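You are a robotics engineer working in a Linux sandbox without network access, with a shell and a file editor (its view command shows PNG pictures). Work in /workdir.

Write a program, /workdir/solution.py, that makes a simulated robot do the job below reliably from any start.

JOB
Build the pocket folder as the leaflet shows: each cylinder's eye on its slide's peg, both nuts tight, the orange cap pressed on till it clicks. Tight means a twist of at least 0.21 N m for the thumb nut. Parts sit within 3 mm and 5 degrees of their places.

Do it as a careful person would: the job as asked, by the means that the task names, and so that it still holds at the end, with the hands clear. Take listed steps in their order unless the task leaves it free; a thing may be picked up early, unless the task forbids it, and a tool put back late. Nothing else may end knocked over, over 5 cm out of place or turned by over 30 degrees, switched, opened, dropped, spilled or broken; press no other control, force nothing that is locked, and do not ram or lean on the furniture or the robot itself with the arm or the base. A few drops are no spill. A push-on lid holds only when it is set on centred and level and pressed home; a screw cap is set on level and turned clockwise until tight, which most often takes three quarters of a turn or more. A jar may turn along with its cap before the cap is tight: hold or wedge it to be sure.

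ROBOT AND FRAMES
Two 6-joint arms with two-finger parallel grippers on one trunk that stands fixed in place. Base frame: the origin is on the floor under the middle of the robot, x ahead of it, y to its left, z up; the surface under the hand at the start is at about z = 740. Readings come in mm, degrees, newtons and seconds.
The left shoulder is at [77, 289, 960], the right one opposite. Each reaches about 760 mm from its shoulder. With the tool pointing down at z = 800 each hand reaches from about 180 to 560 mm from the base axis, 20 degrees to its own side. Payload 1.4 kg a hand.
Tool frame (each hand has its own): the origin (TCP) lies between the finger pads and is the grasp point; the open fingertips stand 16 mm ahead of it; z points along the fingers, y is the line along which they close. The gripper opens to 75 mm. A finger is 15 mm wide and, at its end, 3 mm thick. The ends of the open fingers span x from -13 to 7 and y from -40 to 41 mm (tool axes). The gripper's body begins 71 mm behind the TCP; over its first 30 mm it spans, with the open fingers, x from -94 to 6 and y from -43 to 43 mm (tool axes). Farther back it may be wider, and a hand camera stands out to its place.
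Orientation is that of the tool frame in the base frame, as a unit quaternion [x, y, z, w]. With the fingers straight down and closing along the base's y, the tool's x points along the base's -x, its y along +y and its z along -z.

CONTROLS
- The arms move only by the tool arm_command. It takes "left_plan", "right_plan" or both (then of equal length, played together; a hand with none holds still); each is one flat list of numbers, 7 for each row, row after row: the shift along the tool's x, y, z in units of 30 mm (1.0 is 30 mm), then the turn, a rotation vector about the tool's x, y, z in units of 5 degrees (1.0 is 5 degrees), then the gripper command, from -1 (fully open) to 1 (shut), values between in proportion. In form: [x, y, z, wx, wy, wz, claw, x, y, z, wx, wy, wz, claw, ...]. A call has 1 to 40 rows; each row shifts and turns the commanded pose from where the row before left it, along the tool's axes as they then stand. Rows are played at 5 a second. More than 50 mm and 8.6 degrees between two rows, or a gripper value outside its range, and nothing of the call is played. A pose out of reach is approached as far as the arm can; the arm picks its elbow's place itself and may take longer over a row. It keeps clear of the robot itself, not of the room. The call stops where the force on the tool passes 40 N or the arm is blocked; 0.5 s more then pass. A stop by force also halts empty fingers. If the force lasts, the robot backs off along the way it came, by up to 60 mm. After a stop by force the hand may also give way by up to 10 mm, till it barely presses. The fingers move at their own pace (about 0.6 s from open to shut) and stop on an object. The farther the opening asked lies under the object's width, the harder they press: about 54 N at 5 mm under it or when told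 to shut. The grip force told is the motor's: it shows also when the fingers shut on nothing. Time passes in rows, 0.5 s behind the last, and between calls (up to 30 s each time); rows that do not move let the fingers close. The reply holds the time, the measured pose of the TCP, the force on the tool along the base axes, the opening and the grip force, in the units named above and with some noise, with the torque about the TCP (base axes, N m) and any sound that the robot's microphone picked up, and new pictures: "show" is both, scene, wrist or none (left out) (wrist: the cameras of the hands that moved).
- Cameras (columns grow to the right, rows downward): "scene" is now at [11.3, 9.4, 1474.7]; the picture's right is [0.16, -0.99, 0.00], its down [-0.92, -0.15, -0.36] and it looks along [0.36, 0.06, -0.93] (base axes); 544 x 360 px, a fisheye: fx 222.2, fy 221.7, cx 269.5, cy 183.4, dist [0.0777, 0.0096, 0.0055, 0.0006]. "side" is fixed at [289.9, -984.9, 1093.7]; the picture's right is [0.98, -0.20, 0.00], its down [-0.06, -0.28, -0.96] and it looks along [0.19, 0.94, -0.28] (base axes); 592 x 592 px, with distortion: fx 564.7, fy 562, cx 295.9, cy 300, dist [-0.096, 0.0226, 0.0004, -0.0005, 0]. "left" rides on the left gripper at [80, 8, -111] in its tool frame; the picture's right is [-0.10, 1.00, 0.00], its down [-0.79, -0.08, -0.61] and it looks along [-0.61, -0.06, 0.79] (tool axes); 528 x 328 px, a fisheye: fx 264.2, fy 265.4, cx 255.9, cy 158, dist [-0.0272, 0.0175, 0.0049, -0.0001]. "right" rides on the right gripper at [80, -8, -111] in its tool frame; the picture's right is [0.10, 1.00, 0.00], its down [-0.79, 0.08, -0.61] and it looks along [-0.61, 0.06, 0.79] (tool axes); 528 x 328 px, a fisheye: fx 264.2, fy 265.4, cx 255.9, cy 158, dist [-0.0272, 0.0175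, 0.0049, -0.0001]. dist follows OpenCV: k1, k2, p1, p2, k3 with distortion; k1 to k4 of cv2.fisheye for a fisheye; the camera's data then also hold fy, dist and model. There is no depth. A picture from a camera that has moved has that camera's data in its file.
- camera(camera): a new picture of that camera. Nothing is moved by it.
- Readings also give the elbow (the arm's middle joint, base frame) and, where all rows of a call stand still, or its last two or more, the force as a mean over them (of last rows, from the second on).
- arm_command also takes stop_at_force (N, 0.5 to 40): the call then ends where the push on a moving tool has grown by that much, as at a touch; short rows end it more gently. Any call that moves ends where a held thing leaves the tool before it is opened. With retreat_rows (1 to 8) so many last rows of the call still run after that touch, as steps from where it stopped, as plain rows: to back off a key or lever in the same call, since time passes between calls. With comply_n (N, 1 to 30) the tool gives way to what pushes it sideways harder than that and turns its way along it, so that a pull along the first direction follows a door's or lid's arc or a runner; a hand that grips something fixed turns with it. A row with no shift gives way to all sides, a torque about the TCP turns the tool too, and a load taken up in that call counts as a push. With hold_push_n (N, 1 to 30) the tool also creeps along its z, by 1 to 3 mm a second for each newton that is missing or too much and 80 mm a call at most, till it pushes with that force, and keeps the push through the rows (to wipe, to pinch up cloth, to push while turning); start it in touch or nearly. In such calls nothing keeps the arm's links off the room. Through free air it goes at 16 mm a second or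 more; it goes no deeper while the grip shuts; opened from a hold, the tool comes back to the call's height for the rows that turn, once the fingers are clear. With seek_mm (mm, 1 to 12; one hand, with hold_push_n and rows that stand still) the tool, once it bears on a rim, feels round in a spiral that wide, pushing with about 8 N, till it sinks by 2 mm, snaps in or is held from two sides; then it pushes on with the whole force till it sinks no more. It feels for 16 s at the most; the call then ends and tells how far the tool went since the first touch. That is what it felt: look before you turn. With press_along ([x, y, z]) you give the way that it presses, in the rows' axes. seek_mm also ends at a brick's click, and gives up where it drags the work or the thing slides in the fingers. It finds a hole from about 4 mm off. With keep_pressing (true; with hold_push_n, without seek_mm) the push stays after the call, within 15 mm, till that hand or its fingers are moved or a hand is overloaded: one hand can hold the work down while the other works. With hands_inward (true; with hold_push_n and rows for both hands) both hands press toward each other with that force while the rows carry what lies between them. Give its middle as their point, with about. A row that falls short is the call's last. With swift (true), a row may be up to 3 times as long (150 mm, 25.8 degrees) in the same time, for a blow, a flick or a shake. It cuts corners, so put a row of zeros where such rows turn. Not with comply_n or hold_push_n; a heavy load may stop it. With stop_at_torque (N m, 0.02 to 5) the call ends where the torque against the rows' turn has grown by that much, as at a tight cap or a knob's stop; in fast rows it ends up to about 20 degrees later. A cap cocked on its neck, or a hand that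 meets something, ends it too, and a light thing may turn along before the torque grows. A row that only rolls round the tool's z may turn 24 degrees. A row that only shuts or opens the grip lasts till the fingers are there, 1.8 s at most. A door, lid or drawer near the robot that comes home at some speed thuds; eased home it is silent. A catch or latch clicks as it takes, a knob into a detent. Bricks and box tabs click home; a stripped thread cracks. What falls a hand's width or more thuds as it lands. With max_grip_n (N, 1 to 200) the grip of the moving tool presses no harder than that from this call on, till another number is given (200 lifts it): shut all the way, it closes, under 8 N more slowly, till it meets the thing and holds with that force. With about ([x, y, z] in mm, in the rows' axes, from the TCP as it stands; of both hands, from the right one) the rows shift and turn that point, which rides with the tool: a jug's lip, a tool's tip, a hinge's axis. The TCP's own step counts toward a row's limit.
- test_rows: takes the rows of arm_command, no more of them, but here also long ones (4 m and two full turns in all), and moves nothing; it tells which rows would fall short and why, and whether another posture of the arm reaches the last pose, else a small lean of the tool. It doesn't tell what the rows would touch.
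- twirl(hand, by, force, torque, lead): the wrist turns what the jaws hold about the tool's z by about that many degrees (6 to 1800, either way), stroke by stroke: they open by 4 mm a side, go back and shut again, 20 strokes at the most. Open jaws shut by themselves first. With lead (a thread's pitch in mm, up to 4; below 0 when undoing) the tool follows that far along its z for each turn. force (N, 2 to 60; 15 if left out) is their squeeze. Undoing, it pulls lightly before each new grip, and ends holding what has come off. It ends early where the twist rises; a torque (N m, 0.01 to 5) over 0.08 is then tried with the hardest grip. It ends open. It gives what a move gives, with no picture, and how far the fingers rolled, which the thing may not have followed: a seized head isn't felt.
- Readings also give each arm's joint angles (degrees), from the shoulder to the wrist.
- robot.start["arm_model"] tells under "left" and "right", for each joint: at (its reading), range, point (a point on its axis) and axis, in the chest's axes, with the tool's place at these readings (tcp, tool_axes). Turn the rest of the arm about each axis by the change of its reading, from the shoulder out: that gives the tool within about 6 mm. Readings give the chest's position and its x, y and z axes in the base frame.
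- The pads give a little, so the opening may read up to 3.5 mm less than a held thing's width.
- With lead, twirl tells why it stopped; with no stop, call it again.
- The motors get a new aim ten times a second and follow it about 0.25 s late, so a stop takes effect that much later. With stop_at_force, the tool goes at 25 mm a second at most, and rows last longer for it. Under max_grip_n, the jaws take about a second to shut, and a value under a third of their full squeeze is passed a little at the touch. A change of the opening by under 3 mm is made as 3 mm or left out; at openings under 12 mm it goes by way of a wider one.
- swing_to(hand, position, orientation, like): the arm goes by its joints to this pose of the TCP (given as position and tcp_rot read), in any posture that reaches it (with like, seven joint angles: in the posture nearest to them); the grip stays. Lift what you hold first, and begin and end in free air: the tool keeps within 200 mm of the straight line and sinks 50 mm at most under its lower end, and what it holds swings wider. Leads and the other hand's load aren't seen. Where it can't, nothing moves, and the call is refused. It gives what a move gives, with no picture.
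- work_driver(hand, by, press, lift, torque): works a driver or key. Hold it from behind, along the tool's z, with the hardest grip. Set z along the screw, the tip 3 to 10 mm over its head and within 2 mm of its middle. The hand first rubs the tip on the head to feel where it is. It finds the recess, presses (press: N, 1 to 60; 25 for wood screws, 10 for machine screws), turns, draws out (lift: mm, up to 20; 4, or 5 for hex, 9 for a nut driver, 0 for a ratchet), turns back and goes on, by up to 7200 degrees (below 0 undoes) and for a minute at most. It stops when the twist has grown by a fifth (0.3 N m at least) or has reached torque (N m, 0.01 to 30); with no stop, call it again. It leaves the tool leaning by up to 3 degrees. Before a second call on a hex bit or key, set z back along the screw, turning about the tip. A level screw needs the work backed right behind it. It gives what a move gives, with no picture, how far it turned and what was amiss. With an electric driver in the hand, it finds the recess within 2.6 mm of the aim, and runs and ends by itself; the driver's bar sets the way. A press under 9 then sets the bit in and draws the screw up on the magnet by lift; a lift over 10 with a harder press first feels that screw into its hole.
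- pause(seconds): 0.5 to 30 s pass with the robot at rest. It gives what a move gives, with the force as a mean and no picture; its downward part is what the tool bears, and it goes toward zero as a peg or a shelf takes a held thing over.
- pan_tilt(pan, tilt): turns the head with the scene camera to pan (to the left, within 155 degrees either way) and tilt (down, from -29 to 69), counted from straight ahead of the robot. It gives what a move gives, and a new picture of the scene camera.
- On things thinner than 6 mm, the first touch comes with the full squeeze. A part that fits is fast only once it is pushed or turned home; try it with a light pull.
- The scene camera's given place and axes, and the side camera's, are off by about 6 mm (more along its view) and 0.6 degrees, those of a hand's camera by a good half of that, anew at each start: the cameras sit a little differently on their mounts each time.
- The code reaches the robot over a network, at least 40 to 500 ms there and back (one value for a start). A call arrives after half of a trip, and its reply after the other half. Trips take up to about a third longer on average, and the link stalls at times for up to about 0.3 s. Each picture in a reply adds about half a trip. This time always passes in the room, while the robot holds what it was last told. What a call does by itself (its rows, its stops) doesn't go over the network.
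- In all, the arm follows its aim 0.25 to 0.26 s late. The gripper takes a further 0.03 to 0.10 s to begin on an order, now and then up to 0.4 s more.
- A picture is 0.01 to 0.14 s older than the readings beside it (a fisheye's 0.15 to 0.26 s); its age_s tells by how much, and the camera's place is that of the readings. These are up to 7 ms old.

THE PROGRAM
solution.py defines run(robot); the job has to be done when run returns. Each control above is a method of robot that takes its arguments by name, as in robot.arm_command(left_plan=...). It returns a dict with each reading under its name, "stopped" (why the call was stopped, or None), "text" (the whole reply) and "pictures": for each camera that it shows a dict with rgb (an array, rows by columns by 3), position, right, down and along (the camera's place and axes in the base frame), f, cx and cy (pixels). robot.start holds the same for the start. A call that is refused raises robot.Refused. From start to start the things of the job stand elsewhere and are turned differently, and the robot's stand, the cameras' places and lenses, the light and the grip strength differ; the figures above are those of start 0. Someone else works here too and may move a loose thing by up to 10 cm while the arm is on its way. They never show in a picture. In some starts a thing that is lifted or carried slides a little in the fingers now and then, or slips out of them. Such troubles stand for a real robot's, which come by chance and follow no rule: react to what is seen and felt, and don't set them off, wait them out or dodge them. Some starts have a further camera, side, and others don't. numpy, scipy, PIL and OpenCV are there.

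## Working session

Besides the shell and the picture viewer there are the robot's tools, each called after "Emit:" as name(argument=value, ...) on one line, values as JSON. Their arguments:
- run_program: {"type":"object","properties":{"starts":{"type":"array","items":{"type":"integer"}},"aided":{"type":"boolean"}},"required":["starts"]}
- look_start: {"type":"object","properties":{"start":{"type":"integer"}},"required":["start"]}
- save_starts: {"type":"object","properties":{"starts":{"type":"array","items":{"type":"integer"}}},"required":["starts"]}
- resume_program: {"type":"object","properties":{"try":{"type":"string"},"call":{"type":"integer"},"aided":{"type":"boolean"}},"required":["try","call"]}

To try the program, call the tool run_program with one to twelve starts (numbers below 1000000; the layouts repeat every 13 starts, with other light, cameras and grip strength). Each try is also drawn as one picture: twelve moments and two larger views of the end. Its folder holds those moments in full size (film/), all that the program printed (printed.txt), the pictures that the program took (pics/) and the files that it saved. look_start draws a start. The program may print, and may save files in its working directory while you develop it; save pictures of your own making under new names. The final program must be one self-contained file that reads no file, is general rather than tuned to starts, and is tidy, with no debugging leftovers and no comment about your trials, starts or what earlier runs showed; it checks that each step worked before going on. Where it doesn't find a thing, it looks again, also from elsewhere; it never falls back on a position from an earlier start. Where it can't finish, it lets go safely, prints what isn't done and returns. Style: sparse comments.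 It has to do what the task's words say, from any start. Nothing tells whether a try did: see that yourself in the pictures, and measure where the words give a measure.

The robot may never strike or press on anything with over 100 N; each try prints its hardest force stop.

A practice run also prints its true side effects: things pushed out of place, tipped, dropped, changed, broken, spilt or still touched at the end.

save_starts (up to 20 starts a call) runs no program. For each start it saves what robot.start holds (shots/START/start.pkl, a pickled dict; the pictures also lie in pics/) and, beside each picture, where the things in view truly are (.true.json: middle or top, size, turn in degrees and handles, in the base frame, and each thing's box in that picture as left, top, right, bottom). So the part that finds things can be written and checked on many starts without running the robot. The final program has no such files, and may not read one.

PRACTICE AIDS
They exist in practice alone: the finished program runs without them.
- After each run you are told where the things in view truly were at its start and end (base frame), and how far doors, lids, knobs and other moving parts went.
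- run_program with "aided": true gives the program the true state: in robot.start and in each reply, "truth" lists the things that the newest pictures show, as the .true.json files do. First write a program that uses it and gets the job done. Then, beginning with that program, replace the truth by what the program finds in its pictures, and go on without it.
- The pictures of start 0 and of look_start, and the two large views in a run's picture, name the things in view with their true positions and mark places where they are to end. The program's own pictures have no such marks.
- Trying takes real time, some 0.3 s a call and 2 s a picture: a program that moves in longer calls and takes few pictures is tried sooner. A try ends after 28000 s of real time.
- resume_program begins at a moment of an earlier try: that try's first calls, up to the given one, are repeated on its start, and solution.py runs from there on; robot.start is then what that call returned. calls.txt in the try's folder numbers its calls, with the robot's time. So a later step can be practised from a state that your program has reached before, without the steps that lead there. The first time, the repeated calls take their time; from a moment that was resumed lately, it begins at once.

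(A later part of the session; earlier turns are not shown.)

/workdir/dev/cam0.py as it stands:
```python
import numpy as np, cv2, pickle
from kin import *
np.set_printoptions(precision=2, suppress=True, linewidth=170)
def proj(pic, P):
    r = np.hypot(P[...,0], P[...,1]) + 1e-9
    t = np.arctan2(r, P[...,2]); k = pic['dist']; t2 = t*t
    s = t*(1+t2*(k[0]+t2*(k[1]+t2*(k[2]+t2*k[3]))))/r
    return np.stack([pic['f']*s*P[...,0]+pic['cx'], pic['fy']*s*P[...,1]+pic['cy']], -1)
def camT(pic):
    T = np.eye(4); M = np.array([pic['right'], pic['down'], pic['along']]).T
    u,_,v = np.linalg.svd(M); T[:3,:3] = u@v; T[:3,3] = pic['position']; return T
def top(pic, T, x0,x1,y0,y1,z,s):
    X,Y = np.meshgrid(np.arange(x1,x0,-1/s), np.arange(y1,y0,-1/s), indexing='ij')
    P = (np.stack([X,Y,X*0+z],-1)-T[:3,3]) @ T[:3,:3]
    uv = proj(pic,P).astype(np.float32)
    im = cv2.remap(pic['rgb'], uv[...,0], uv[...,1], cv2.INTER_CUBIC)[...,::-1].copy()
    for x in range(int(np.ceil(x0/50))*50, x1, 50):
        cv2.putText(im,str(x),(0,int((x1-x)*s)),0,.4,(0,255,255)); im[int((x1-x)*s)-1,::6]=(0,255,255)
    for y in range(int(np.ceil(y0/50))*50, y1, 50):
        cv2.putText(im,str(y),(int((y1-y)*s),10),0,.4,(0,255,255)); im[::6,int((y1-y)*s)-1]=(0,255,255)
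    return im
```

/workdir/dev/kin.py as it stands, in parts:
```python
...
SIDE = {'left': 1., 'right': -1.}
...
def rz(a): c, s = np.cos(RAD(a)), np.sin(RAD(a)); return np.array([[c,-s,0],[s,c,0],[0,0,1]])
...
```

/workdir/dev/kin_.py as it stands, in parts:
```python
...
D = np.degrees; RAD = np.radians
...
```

View /workdir/v/a.png

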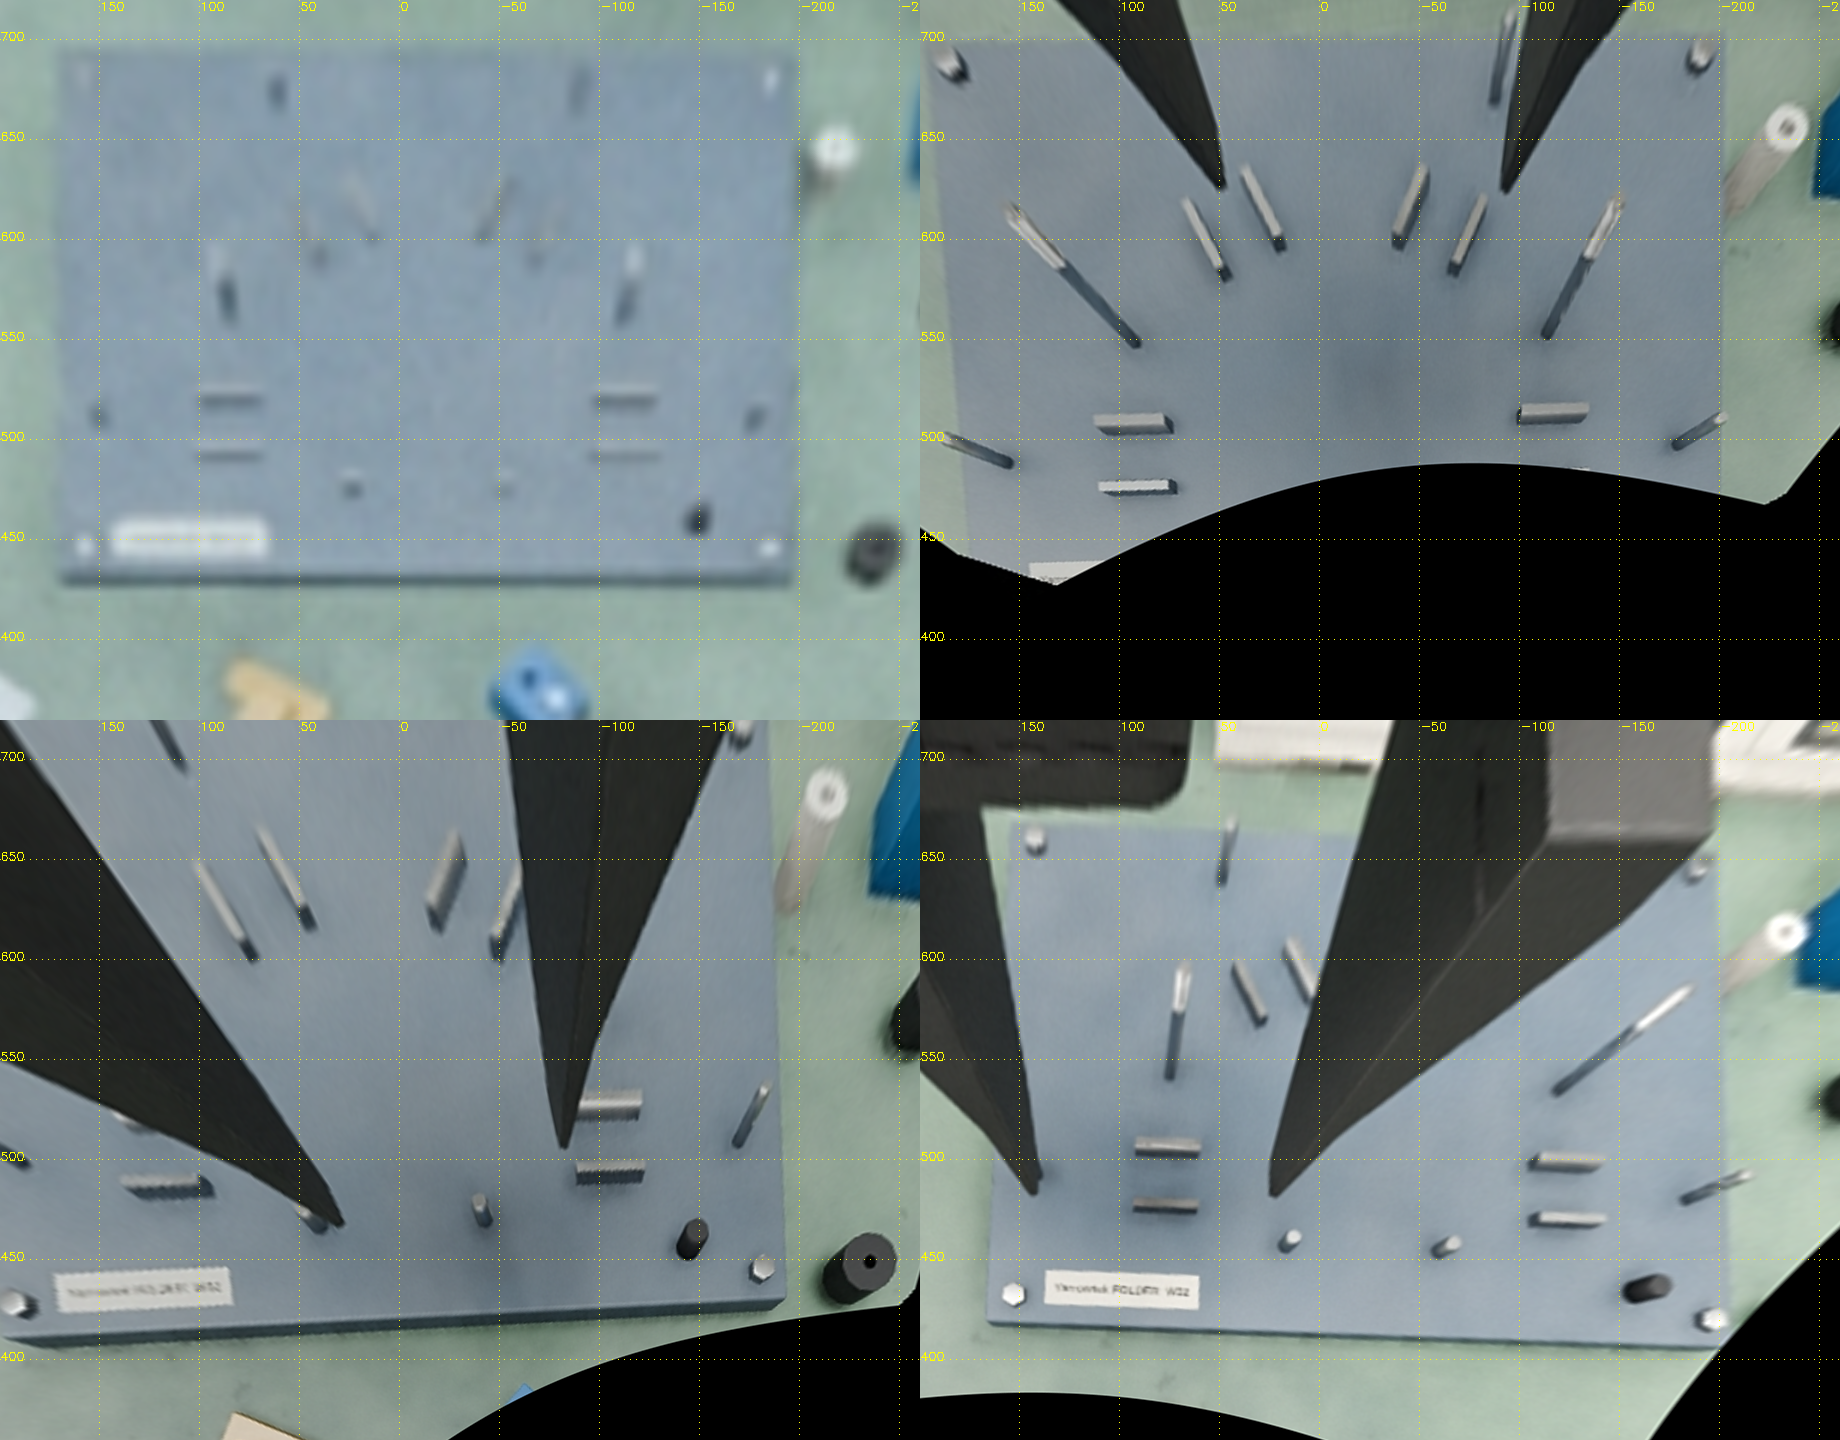

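```bash
cd /workdir; cat > dev/vis0.py <<'EOF'
import numpy as np, cv2, pickle
from kin import *
from cam0 import proj, camT, top
from scipy.ndimage import map_coordinates
UP = np.array([0., 0, 1])
def rigid(R=np.eye(3), p=(0,0,0)):
    T = np.eye(4); T[:3,:3] = R; T[:3,3] = p; return T
def planar(x, y, z, yaw): return rigid(rz(yaw), (x, y, z))
def inv(T): return rigid(T[:3,:3].T, -T[:3,:3].T @ T[:3,3])
def app(T, P): return P @ T[:3,:3].T + T[:3,3]
def twist(v): return rigid(cv2.Rodrigues(RAD(np.asarray(v[3:6], float)))[0], v[:3])

class Shape:
    def __init__(s, step=3., counts=None):
        s.step = step; s.edges = []; s.rounds = []; s.solids = []; s.counts = counts; s.used = []; s.tags = []
    def n(s, length, least=2):
        k = s.counts[len(s.used)] if s.counts else max(least, int(length/s.step)); s.used.append(k); return k
    def edge(s, P, t, n1, n2, tag):
        s.edges.append(np.hstack(np.broadcast_arrays(P, t, n1, n2))); s.tags += [tag]*len(P)
    def line(s, a, b, n1, n2, tag):
        L = np.linalg.norm(b-a); k = s.n(min(L, 40+L/3), 1)
        u = (np.arange(k)+.5)/k; m = min(.8/L, .3); u = m+u*(1-2*m)
        s.edge(a+u[:,None]*(b-a), (b-a)/L, n1, n2, tag)
    def prism(s, poly, z0, z1, tag, solid=True):
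        V = np.c_[np.array(poly, float), np.zeros(len(poly))]; E = np.roll(V,-1,0)-V
        N = np.cross(E, UP); N /= np.linalg.norm(N, axis=1)[:,None]
        for i in range(len(V)):
            a, b = V[i], V[i]+E[i]
            s.line(a+UP*z1, b+UP*z1, UP, N[i] if z1 > z0 else UP, tag)
            if z1 > z0: s.line(a+UP*z0, b+UP*z0, -UP, N[i], tag)
            if z1-z0 > 4: s.line(a+UP*z0, a+UP*z1, N[i-1], N[i], tag)
        if z1 > z0: s.solids.append(np.vstack([np.c_[N, (N*V).sum(1)], [0,0,1,z1], [0,0,-1,-z0]]))
    def box(s, x0, x1, y0, y1, z0, z1, tag, T=np.eye(4)):
        s.prism(app(T, np.array([[x0,y0,0],[x1,y0,0],[x1,y1,0],[x0,y1,0]]))[:,:2], z0, z1, tag)
    def ring(s, x, y, r, z, up, out, tag):
        k = s.n(2*np.pi*r*1.3, 10); a = np.arange(k)*2*np.pi/k
        N = np.c_[np.cos(a), np.sin(a), 0*a]
        s.edge(N*r+[x,y,z], np.cross(UP, N), UP*up, N if out else UP*up, tag)
    def tube(s, a, b, r, tag):
        a = np.array(a, float); b = np.array(b, float); L = np.linalg.norm(b-a); d = (b-a)/L
        k = s.n(L*1.3); u = (np.arange(k)+1)/(k+1)
        s.rounds.append((np.hstack(np.broadcast_arrays(a+u[:,None]*(b-a), d, np.full(3, float(r)))), [tag]*k))
        e = np.cross(d, [0,1,0]); w = np.arange(12)*np.pi/6
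        N = np.outer(np.cos(w), e)+np.outer(np.sin(w), np.cross(d, e))
        s.solids.append(np.vstack([np.c_[N, N@a+r*.96], np.r_[d, d@b], np.r_[-d, -d@a]]))
    def pillar(s, x, y, r, z0, z1, tag, rtop=None):
        s.tube((x,y,z0), (x,y,z1), r, tag); s.ring(x,y,rtop or r,z1,1,1,tag); s.ring(x,y,r,z0,-1,1,tag)
    def done(s):
        s.E = np.vstack(s.edges)
        s.Rr = np.vstack([r for r,_ in s.rounds]) if s.rounds else np.zeros((0,9))
        rt = sum([t for _,t in s.rounds], []); s.tags = np.array(s.tags+rt+rt)
        s.S = np.array([np.vstack([S]+[S[:1]]*(14-len(S))) for S in s.solids])
        return s
    def points(s, c):
        C, d, r = s.Rr[:,:3], s.Rr[:,3:6], s.Rr[:,6:7]
        v = c-C; v -= d*(v*d).sum(1)[:,None]; L = np.linalg.norm(v, axis=1)[:,None]; v /= L
        k = np.minimum(r/L, 1); w = np.cross(d, v)*np.sqrt(1-k*k)
        return np.vstack([s.E[:,:3], C+r*(k*v+w), C+r*(k*v-w)]), np.vstack([s.E[:,3:6], d, d])
    def facing(s, c):
        v = c-s.E[:,:3]; v /= np.linalg.norm(v, axis=1)[:,None]
        a, b = (v*s.E[:,6:9]).sum(1), (v*s.E[:,9:12]).sum(1)
        n = 2*len(s.Rr)
        return np.r_[np.maximum(a, b) > 0, np.ones(n, bool)], np.r_[np.minimum(a, b) < 0, np.ones(n, bool)]
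    def hides(s, c, P, grow=-.15):
        N = s.S[...,:3]; num = (s.S[...,3]+grow-N@c)[None]; den = np.einsum('pk,sfk->psf', P-c, N)
        t = num/np.where(np.abs(den) < 1e-9, 1e-9, den)
        t0 = np.where(den < 0, t, -1e9).max(2); t1 = np.where(den >= 0, t, 1e9).min(2)
        return ((t0 < t1) & (t0 < 1) & (t1 > 0)).any(1)

class Pic:
    def __init__(s, d):
        s.d = d; s.rgb = d['rgb']; s.T = camT(d)
        f = cv2.GaussianBlur(s.rgb.astype(np.float32), (0,0), .6)
        s.f = f @ np.array([[.3,.59,.11],[.6,-.6,0],[-.2,-.3,.5]], np.float32).T
        s.mask = np.ones(s.rgb.shape[:2], bool)
    def uv(s, P): return proj(s.d, P)
    def free(s, uv):
        H, W = s.mask.shape; u, v = np.round(uv).astype(int).T
        ok = (u > 2) & (u < W-3) & (v > 2) & (v < H-3)
        return ok & s.mask[np.clip(v,0,H-1), np.clip(u,0,W-1)]
    def search(s, uv, n, reach):
        a = np.arange(-reach-1, reach+1.01, .5); t = n[:,::-1]*[1,-1]; prof = 0
        for o in (-.8, 0, .8):
            Q = (uv[:,None]+n[:,None]*a[:,None]+o*t[:,None]).astype(np.float32)
            prof = prof+cv2.remap(s.f, Q[...,0], Q[...,1], cv2.INTER_CUBIC, borderMode=cv2.BORDER_REPLICATE)/3
        g = np.linalg.norm(prof[:,2:]-prof[:,:-2], axis=2)
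        m, l, r = g[:,1:-1], g[:,:-2], g[:,2:]
        peak = (m >= l) & (m > r)
        pos = a[2:-2]+.25*(l-r)/np.minimum(l-2*m+r, -1e-6)
        return np.where(peak, pos, 0), np.where(peak, m, 0)

def visible(pic, Tc, scene, k):
    sh, To = scene[k]; M = inv(Tc)@To; c = inv(M)[:3,3]
    P, t = sh.points(c); ok, sil = sh.facing(c)
    uv = pic.uv(app(M, P)); ok &= pic.free(uv)
    i = np.flatnonzero(ok)
    for j, (s2, T2) in enumerate(scene):
        if len(i):
            A = inv(T2)@To; i = i[~s2.hides(app(A, c), app(A, P[i]), -.15 if j == k else 1.)]
    d = pic.uv(app(M, P[i]+t[i]*.1))-uv[i]; L = np.linalg.norm(d, axis=1)
    n = d[:,::-1]*[1,-1]/L[:,None]
    return i, P[i], uv[i], n, sil[i], L*10

def pick(pos, g, sigma):
    sc = np.minimum(g, 25)*np.exp(-.5*(pos/sigma)**2)*(g > 3); j = sc.argmax(1); r = np.arange(len(j))
    return pos[r,j], np.minimum(g[r,j], 15)/15*(sc[r,j] > 0)

def draw(pic, Tc, scene, sc=3, ks=None):
    im = cv2.resize(pic.rgb[...,::-1], None, fx=sc, fy=sc, interpolation=cv2.INTER_CUBIC)
    for k in (ks or range(len(scene))):
        i, P, uv, n, sil, L = visible(pic, Tc, scene, k)
        for (u, v), s_ in zip(uv, sil):
            cv2.circle(im, (int(((u+.5)*sc-.5)*16), int(((v+.5)*sc-.5)*16)), 14, (0,0,255) if s_ else (255,0,255), -1, cv2.LINE_AA, 4)
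    return im[::-1,::-1].copy()
EOF
cat > dev/shapes0.py <<'EOF'
from vis0 import *
G = dict(px=130, py=183, pt=12, bx=118, by=171, br=5.5, bh=4, lx0=-122, lx1=-102, ly0=80, ly1=158,
  tx=-90, ty=38, tr=3.5, th=8, sx=-57, r0=83, r1=114, rin=11.5, rout=15.5, rh=5, post=163, pr=3, ph=20,
  ux=-4, uy=100, ur=3, uh=46, uz=32, ur2=3.3, fx=103, fy=74, fa=24, cx=-107, cy=-135, cr=6, ch=12,
  T_x=62, T_y0=-69, T_y1=42, T_y2=69, T_t=1.5, T_hx=38, T_hy=-47, T_hr=4.5, T_w=7, T_a=-40, T_b=48, T_h=21,
  S_x0=-27, S_x1=27, S_b=11, S_c=19, S_w=11, S_h=14, S_t=3, S_l=48, S_s=27, S_px=-19, S_pr=2.5, S_ph=25,
  C_x0=-36.5, C_x1=3.5, C_w=15, C_h=26, C_hx=-24, C_hr=3.5, C_fx=-6, C_fr=4.3, C_fh=34, C_ex=29.5, C_er=7, C_ei=3.2, C_e0=16, C_e1=24, C_rr=2.5, C_rz=20,
  B_x=112, B_y=12, B_h=10, B_hx=100, B_hr=4, V_r=9, V_h=21.5, V_i=3.5, N_r=14, N_h=15, N_i=3.3, K_r=10, K_h=24, K_t=9)
def build(name, G=G, counts=None):
    g = type('g', (), G); s = Shape(3., counts)
    if name == 'plate':
        s.box(-g.px, g.px, -g.py, g.py, -g.pt, 0, 'plate')
        s.box(g.lx0, g.lx1, g.ly0, g.ly1, 0, 0, 'label')
        for k in (1, -1):
            for m in (1, -1): s.pillar(g.bx*m, g.by*k, g.br, 0, g.bh, 'bolt')
            s.pillar(g.tx, g.ty*k, g.tr, 0, g.th, 'pin')
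            s.pillar(g.ux, g.uy*k, g.ur, 0, g.uz, 'stud'); s.pillar(g.ux, g.uy*k, g.ur2, g.uz, g.uh, 'thread')
            for T in (planar(g.sx, g.post*k, 0, 90*k), planar(g.fx, g.fy*k, 0, g.fa*k)):
                s.pillar(T[0,3], T[1,3], g.pr, 0, g.ph, 'post')
                s.box(g.r0-g.post, g.r1-g.post, g.rin, g.rout, 0, g.rh, 'rail', T)
                s.box(g.r0-g.post, g.r1-g.post, -g.rout, -g.rin, 0, g.rh, 'rail', T)
        s.pillar(g.cx, g.cy, g.cr, 0, g.ch, 'knob')
    if name == 'pocket template':
        s.prism([(-g.T_x,g.T_y0),(g.T_x,g.T_y0),(g.T_x,g.T_y1),(0,g.T_y2),(-g.T_x,g.T_y1)], 0, g.T_t, 'sheet')
        s.box(-g.T_w, g.T_w, g.T_a, g.T_b, g.T_t, g.T_h, 'handle')
        for k in (1,-1): s.ring(g.T_hx*k, g.T_hy, g.T_hr, g.T_t, 1, 0, 'hole')
    if 'slide' in name:
        l = g.S_l if 'long' in name else g.S_s
        s.box(g.S_b, g.S_x1, -l, l, 0, g.S_t, 'blade'); s.box(g.S_x0, g.S_c, -g.S_w, g.S_w, 0, g.S_h, 'body')
        s.pillar(g.S_px, 0, g.S_pr, g.S_h, g.S_ph, 'peg')
    if name == 'air cylinder':
        s.box(g.C_x0, g.C_x1, -g.C_w, g.C_w, 0, g.C_h, 'body'); s.ring(g.C_hx, 0, g.C_hr, g.C_h, 1, 0, 'hole')
        s.pillar(g.C_fx, 0, g.C_fr, g.C_h, g.C_fh, 'fit'); s.pillar(g.C_ex, 0, g.C_er, g.C_e0, g.C_e1, 'eye')
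        s.ring(g.C_ex, 0, g.C_ei, g.C_e1, 1, 0, 'hole'); s.tube((g.C_x1,0,g.C_rz), (g.C_ex-g.C_er,0,g.C_rz), g.C_rr, 'rod')
    if name == 'bridge bar':
        s.box(-g.B_x, g.B_x, -g.B_y, g.B_y, 0, g.B_h, 'body')
        for k in (1,-1): s.ring(g.B_hx*k, 0, g.B_hr, g.B_h, 1, 0, 'hole')
    if name == 'spacer sleeve': s.pillar(0,0,g.V_r,0,g.V_h,'body'); s.ring(0,0,g.V_i,g.V_h,1,0,'hole')
    if name == 'thumb nut': s.pillar(0,0,g.N_r,0,g.N_h,'body'); s.ring(0,0,g.N_i,g.N_h,1,0,'hole')
    if name == 'size coding cap': s.pillar(0,0,g.K_r,0,g.K_h,'body',g.K_t)
    return s.done()
NAMES = ['plate','pocket template','long folding slide','short folding slide','air cylinder','bridge bar','spacer sleeve','thumb nut','size coding cap']
EOF
cat > dev/t2.py <<'EOF'
from shapes0 import *
L = pickle.load(open('../runs/005_start0/log.pkl','rb'))
SH = {n: build(n) for n in NAMES}
things = {}
for i,r in enumerate(L):
    for t in r.get('truth',[]):
        things.setdefault((t['name'],tuple(t['centre']),t['yaw']),[]).append(i)
for k,v in things.items(): print(k,v[0],v[-1])
masks={}
for h in SIDE:
    st=np.array([r['pictures'][h]['rgb'].max(2) for r in L[1:] if h in r.get('pictures',{})])
    m=(np.percentile(st,60,axis=0)<95)|(st.max(0)<20); m=cv2.morphologyEx(m.astype(np.uint8),cv2.MORPH_CLOSE,np.ones((5,5))); m[255:]=1
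    masks[h]=~cv2.dilate(m,np.ones((7,7))).astype(bool)
pickle.dump(masks,open('masks.pkl','wb'))
scene=[(SH['plate'],planar(562,-13.5,752,0))]+[(SH[k[0]],planar(k[1][0],k[1][1],740,k[2])) for k,v in things.items() if k[0] in SH and v[-1]>20]
ims=[]
for i,h in [(10,'right'),(17,'right'),(47,'left'),(54,'left')]:
    p=Pic(L[i]['pictures'][h]); p.mask=masks[h]; ims.append(draw(p,p.T,scene,1.8))
cv2.imwrite('../v/a.png',np.vstack([np.hstack(ims[:2]),np.hstack(ims[2:])]))
EOF
cd dev; python3 t2.py
```

```text
('pocket template', (343.0, 268.0, 750.0), -33.0) 0 60
('long folding slide', (743.0, 339.0, 752.0), 6.0) 0 60
('air cylinder', (342.0, -87.0, 757.0), 45.0) 0 15
('long folding slide', (549.0, 427.0, 752.0), -39.0) 0 60
('air cylinder', (276.0, -184.0, 757.0), 155.0) 0 60
('short folding slide', (641.0, 251.0, 752.0), 156.0) 0 60
('air cylinder', (656.0, -282.0, 757.0), 174.0) 0 60
('short folding slide', (345.0, 63.0, 752.0), 153.0) 0 60
('air cylinder', (637.0, -361.0, 757.0), -17.0) 0 60
('bridge bar', (552.0, -477.0, 745.0), 8.0) 0 60
('spacer sleeve', (621.0, -221.0, 751.0), 31.0) 0 60
('spacer sleeve', (412.0, -367.0, 751.0), 113.0) 0 60
('thumb nut', (430.0, -244.0, 747.0), -54.0) 0 60
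('thumb nut', (555.0, -284.0, 747.0), 123.0) 0 60
('size coding cap', (505.0, -344.0, 752.0), -51.0) 0 60
('leaflet', (827.0, -154.0, 873.0), -91.0) 3 42
('air cylinder', (277.0, -65.0, 757.0), 37.0) 16 60
```

View /workdir/v/a.png

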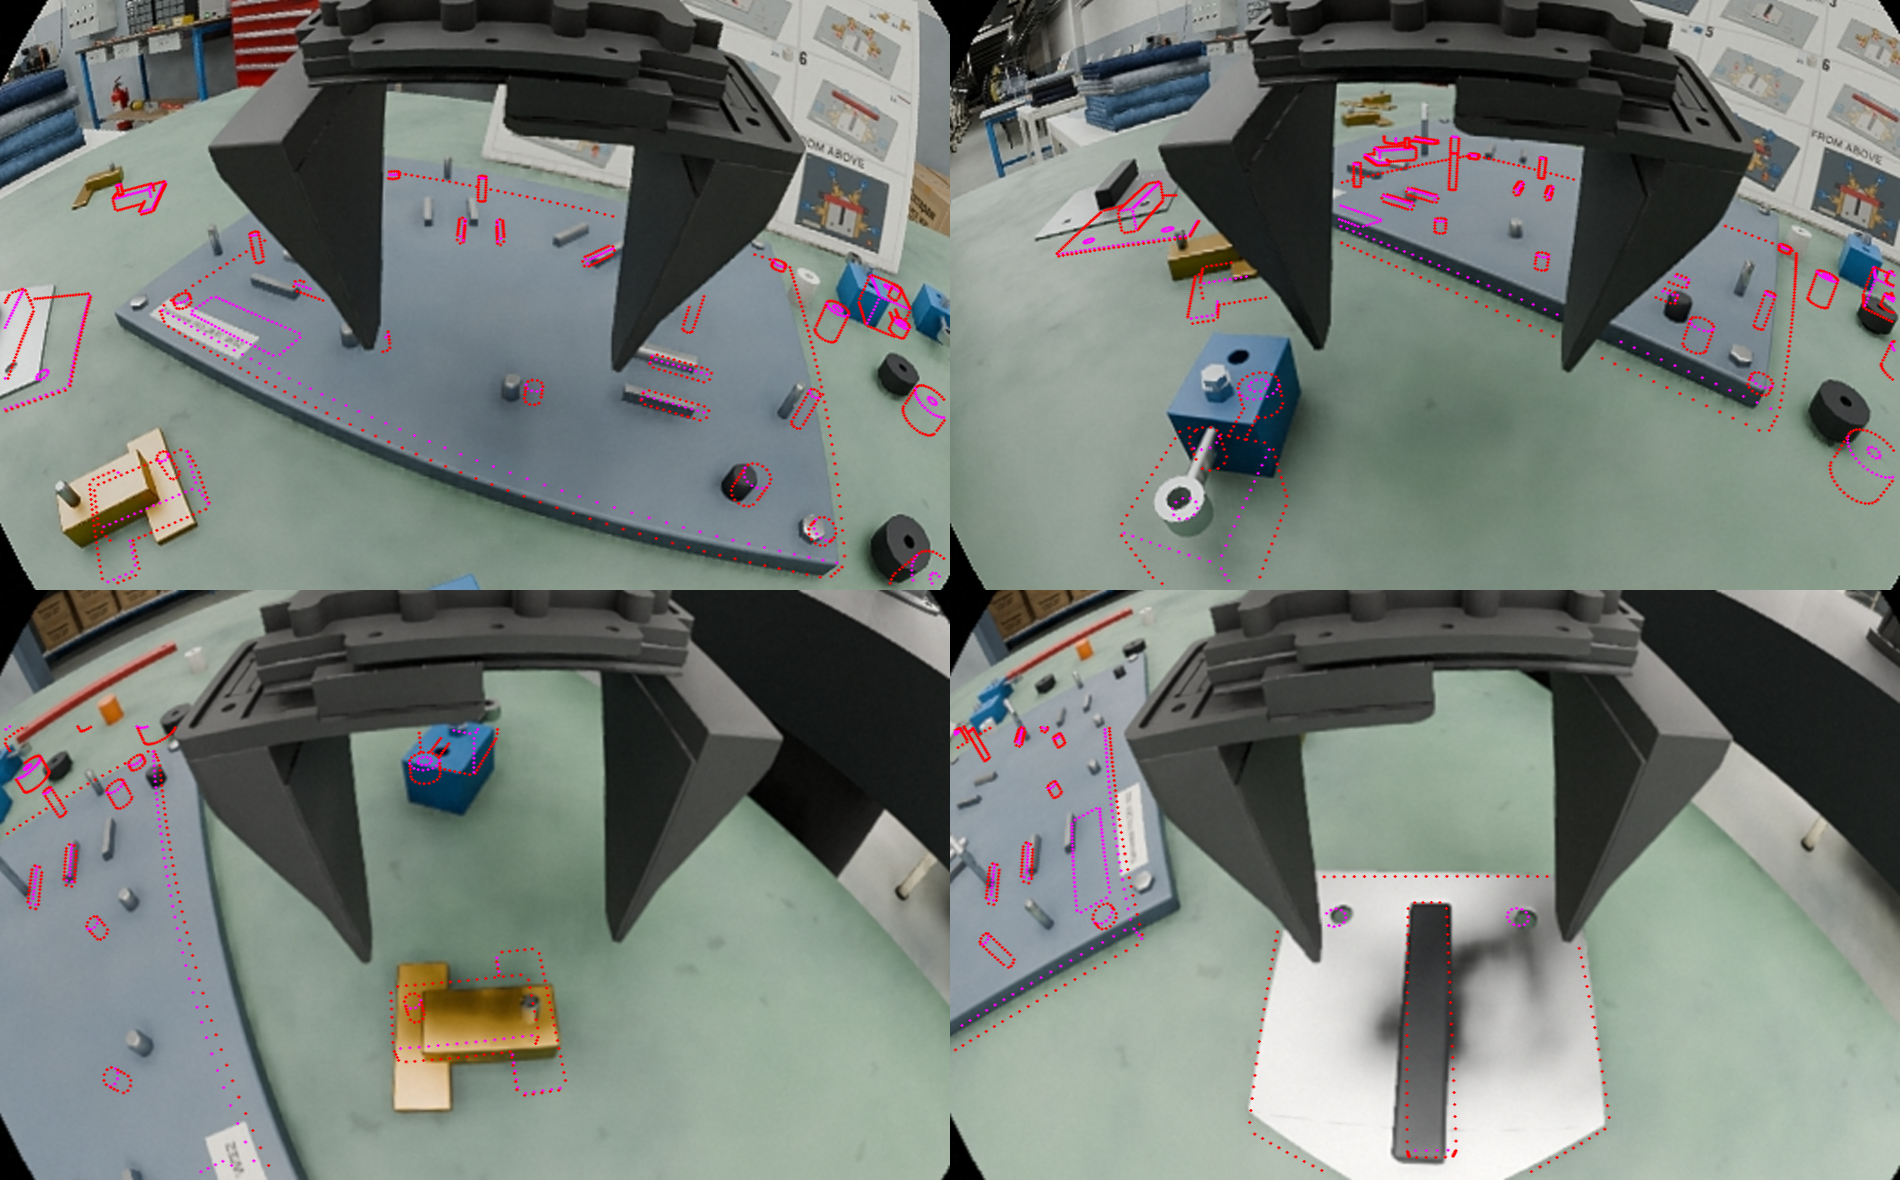

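```bash
cd /workdir/dev; python3 - <<'EOF'
s=open('shapes0.py').read()
s=s.replace("S_x0=-27, S_x1=27, S_b=11, S_c=19,","S_x0=-27, S_x1=27, S_b=-11, S_c=-19,").replace("S_px=-19","S_px=19")
s=s.replace("s.box(g.S_b, g.S_x1, -l, l, 0, g.S_t, 'blade'); s.box(g.S_x0, g.S_c,","s.box(g.S_x0, g.S_b, -l, l, 0, g.S_t, 'blade'); s.box(g.S_c, g.S_x1,")
s=s.replace("C_x0=-36.5, C_x1=3.5","C_x0=-3.5, C_x1=36.5").replace("C_hx=-24","C_hx=24").replace("C_fx=-6","C_fx=6").replace("C_ex=29.5","C_ex=-29.5")
s=s.replace("s.tube((g.C_x1,0,g.C_rz), (g.C_ex-g.C_er,0,g.C_rz)","s.tube((g.C_ex+g.C_er,0,g.C_rz), (g.C_x0,0,g.C_rz)")
open('shapes0.py','w').write(s)
EOF
cat >> vis0.py <<'EOF'

def chamfer(pic):
    if not hasattr(pic, 'dt'):
        gx = cv2.Sobel(pic.f, cv2.CV_32F, 1, 0)/8; gy = cv2.Sobel(pic.f, cv2.CV_32F, 0, 1)/8
        a, b, c = (gx*gx).sum(2), (gx*gy).sum(2), (gy*gy).sum(2)
        ang = .5*np.arctan2(2*b, a-c); m = np.sqrt(a+c)
        e = cv2.Canny((m*np.cos(ang)*10).astype(np.int16), (m*np.sin(ang)*10).astype(np.int16), 30, 50, L2gradient=True) > 0
        pic.dt = np.array([cv2.distanceTransform((~(e & (np.abs(np.sin(ang-k*np.pi/8)) < .36))).astype(np.uint8), cv2.DIST_L2, 3) for k in range(8)])
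        pic.dt[:, ~pic.mask] = -1
    return pic.dt

def jac(f, n, h=.02):
    f0 = f(np.zeros(n)); return f0, np.stack([(f(np.eye(n)[i]*h)-f0)/h for i in range(n)], -1)

def anneal(pic, uv, J, n, w, sig, rng, N=600, rounds=9):
    dt = chamfer(pic); H, W = dt.shape[1:]
    k = np.round(np.arctan2(n[:,1], n[:,0])/np.pi*8).astype(int) % 8
    X = rng.normal(size=(N*3, len(sig)))*sig
    for r in range(rounds):
        Q = uv+np.einsum('pij,nj->npi', J, X); u = np.clip(Q[...,0]+.5, 0, W-1).astype(int); v = np.clip(Q[...,1]+.5, 0, H-1).astype(int)
        d = dt[k, v, u]; cap = max(10*.75**r, 2.5)
        d = np.where((d < 0) | (u == 0) | (v == 0) | (u == W-1) | (v == H-1), .6, np.minimum(d/cap, 1))
        c = d@w/w.sum()+.004*((X/sig)**2).sum(1)
        o = np.argsort(c)[:N//20]; B = X[o]; best = c[o[0]]
        C = np.cov(B.T)*.3+np.diag((sig*.25*.7**r)**2)
        X = np.vstack([B, B[rng.integers(0, len(B), N)]+rng.multivariate_normal(np.zeros(len(sig)), C, N)])
    return B[0], best
EOF
cat > t3.py <<'EOF'
from shapes0 import *
import time
L = pickle.load(open('../runs/005_start0/log.pkl','rb'))
masks=pickle.load(open('masks.pkl','rb'))
SH = {n: build(n) for n in NAMES}
things = {}
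for i,r in enumerate(L):
    for t in r.get('truth',[]):
        things.setdefault((t['name'],tuple(t['centre']),t['yaw']),[]).append(i)
OBJ=[('plate',[556,-17,752,0],0,99)]+[(k[0],[k[1][0],k[1][1],740,k[2]],0 if v[0]<16 else 16,15 if v[-1]==15 else 99) for k,v in things.items() if k[0] in SH]
rng=np.random.default_rng(0)
def fitcam(p,Tc,scene,coarse=True):
    piv=rigid(p=(0,0,0))
    for rep in range(2 if coarse else 0):
        S=[visible(p,Tc,scene,k) for k in range(len(scene))]
        P=np.vstack([app(scene[k][1],s[1]) for k,s in enumerate(S)]); n=np.vstack([s[3] for s in S]); w=np.concatenate([np.minimum(s[5],2) for s in S])
        sel=rng.permutation(len(P))[:400]
        uv,J=jac(lambda x:p.uv(app(inv(Tc@twist(x)),P[sel])),6)
        x,c=anneal(p,uv,J,n[sel],w[sel],np.array([7,7,7,3,3,3.])*(1 if rep==0 else .4),rng); Tc=Tc@twist(x)
    for reach in (4,3,2,2):
        S=[visible(p,Tc,scene,k) for k in range(len(scene))]
        P=np.vstack([app(scene[k][1],s[1]) for k,s in enumerate(S)]); n=np.vstack([s[3] for s in S]); w0=np.concatenate([np.minimum(s[5],2) for s in S])
        uv,J=jac(lambda x:p.uv(app(inv(Tc@twist(x)),P)),6); A=np.einsum('pi,pij->pj',n,J)
        d,w=pick(*p.search(uv,n,reach),reach/1.5); x=np.zeros(6)
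        for it in range(5):
            W=w*w0/(1+((d-A@x)/(reach/3))**2); x=np.linalg.solve(A.T@(A*W[:,None])+np.eye(6)*.01,A.T@(W*d))
        Tc=Tc@twist(x)
    return Tc,((np.abs(d-A@x)<1)*(w>0)*w0).sum()/w0.sum()
if __name__=='__main__':
    V=[];ims=[]
    for i,r in enumerate(L):
      for h in SIDE:
        if i>1 and h in r.get('pictures',{}):
            p=Pic(r['pictures'][h]); p.mask=masks[h]
            scene=[(SH[n],planar(*q)) for n,q,a,b in OBJ if a<=i<=b]
            Tc,c=max((fitcam(p,p.T,scene) for _ in range(2)),key=lambda a:a[1])
            E=inv(p.T)@Tc; print(i,h,round(c,2),E[:3,3],D(cv2.Rodrigues(E[:3,:3])[0].ravel()),flush=True)
            V.append((i,h,Tc,c))
            if i in (10,17,47,54): ims.append(draw(p,Tc,scene,1.8))
    pickle.dump(V,open('views.pkl','wb'))
    cv2.imwrite('../v/a.png',np.vstack([np.hstack(ims[:2]),np.hstack(ims[2:])]))
EOF
time python3 t3.py
```

```text
3 right 0.55 [3.3  6.25 0.21] [ 2.65 -3.03  1.51]
4 right 0.52 [ 9.87 11.12 10.05] [ 2.51 -1.81  0.38]
5 right 0.62 [ 4.96  0.62 -3.68] [ 2.32 -1.74  4.4 ]
6 right 0.55 [0.68 6.04 2.06] [ 3.38 -2.96  1.98]
7 right 0.52 [6.52 5.37 2.3 ] [ 4.72 -3.18  3.58]
8 right 0.54 [0.32 1.29 5.23] [ 2.23 -2.62  2.8 ]
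9 right 0.53 [4.99 4.76 9.5 ] [ 2.63 -3.13  0.75]
10 right 0.52 [-1.26 -0.48  0.84] [ 3.1  -3.58  1.64]
11 right 0.58 [-1.07  4.5   3.66] [ 3.03 -3.32  1.66]
12 right 0.63 [-2.46  3.98  6.95] [ 3.7  -2.03  2.2 ]
13 right 0.54 [3.03 5.35 2.08] [ 6.12 -1.96  2.77]
14 right 0.57 [ 4.38  1.37 -4.17] [ 3.46 -3.25  3.34]
16 right 0.58 [ 2.17  3.98 -7.2 ] [ 3.96 -2.71  2.03]
17 right 0.69 [ 0.38 -0.57 -4.74] [ 4.73 -2.66  2.22]
18 right 0.61 [ 2.6   1.68 -3.83] [ 2.73 -3.33  2.85]
19 right 0.65 [6.68 2.99 7.09] [-0.93 -2.58 -0.14]
20 right 0.54 [10.75 11.56  1.54] [ 3.04 -3.61  3.96]
21 right 0.66 [ 6.26  2.85 -0.86] [ 4.23 -2.22  2.39]
22 right 0.69 [ 3.67  1.95 -2.04] [ 2.07 -1.89  4.31]
23 right 0.6 [10.54 -1.08  3.73] [-0.18 -3.51  0.16]
24 right 0.56 [12.45  6.04  1.38] [ 1.7  -2.55  3.36]
25 right 0.65 [10.71  2.49 -0.56] [ 4.3  -1.9   2.63]
26 right 0.86 [ 4.61  3.33 -0.1 ] [ 1.45 -1.56  4.77]
27 right 0.88 [12.63  0.02  0.84] [ 1.04 -2.86  0.69]
28 right 0.55 [ 9.73 11.05  1.08] [ 2.98 -2.88  3.71]
29 right 0.65 [ 7.63  2.28 -3.18] [ 4.5  -2.04  2.91]
30 right 0.78 [ 4.15  3.4  -1.17] [ 1.55 -1.57  4.65]
31 right 0.83 [11.9   0.14  0.3 ] [ 0.84 -2.87  0.2 ]
32 right 0.88 [20.09  6.56  1.69] [ 2.2 -3.1  3.6]
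33 right 0.87 [15.95  2.47 -1.36] [ 4.26 -2.15  2.75]
34 right 0.89 [3.4  8.82 0.12] [ 1.87 -0.77  5.26]
35 right 0.91 [18.89 -0.45 -4.41] [ 1.41 -3.49  0.74]
37 left 0.51 [0.68 3.32 2.31] [-1.24  1.45 -1.44]
38 left 0.54 [ 0.08  3.63 -2.14] [ 0.33  2.85 -1.58]
39 left 0.59 [ 4.1  -1.61  4.24] [-1.24 -0.3  -0.45]
40 left 0.57 [ 0.62 -2.01  5.8 ] [-2.47  1.57 -1.66]
41 left 0.56 [-2.05  2.91 -3.01] [ 0.98  2.35 -2.02]
42 left 0.61 [ 1.61  3.74 -5.29] [-1.32  1.43 -0.42]
43 left 0.64 [-8.1  -5.38  6.41] [-3.75  2.   -1.07]
44 left 0.63 [-9.12 -3.54 -5.3 ] [-0.57  2.14 -1.19]
45 left 0.58 [-0.32 -0.92 -6.11] [ 0.12 -0.45 -3.21]
46 left 0.54 [ 3.    1.1  -9.51] [-2.27  0.4  -3.37]
47 left 0.55 [-9.91  1.58 -3.71] [ 0.42  3.67 -1.99]
48 left 0.55 [-1.98  1.71 -6.91] [-0.44  0.9   1.  ]
49 left 0.61 [-3.09 -3.83 -3.06] [-0.96  0.55 -4.72]
50 left 0.73 [-7.83 -4.97  1.65] [-1.71  3.59 -2.  ]
51 left 0.67 [-4.1  -3.88 -7.27] [-1.17  1.82 -1.3 ]
52 left 0.67 [ 1.65 -8.01  3.41] [-3.93 -1.12 -2.23]
53 left 0.68 [-11.06  -3.07   0.17] [-0.95  4.5  -1.26]
54 left 0.58 [-13.41   6.85   2.37] [ 2.18  5.16 -2.08]
55 left 0.63 [-3.14 -0.11 -3.73] [0.02 1.53 1.53]
56 left 0.62 [ 1.42 -3.68 -2.96] [-1.8  -0.22 -2.94]
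57 left 0.78 [-7.04  0.46 -4.93] [-2.62  3.63 -1.88]
58 left 0.72 [-13.27  -0.9   -3.92] [ 0.29  5.4  -0.81]
59 left 0.73 [-6.06 -1.41 -2.38] [0.26 2.17 0.56]
60 left 0.78 [ 3.58  0.8  -5.43] [-1.24  0.3  -1.7 ]
real	0m31.285s
user	0m50.717s
sys	0m1.297s
```

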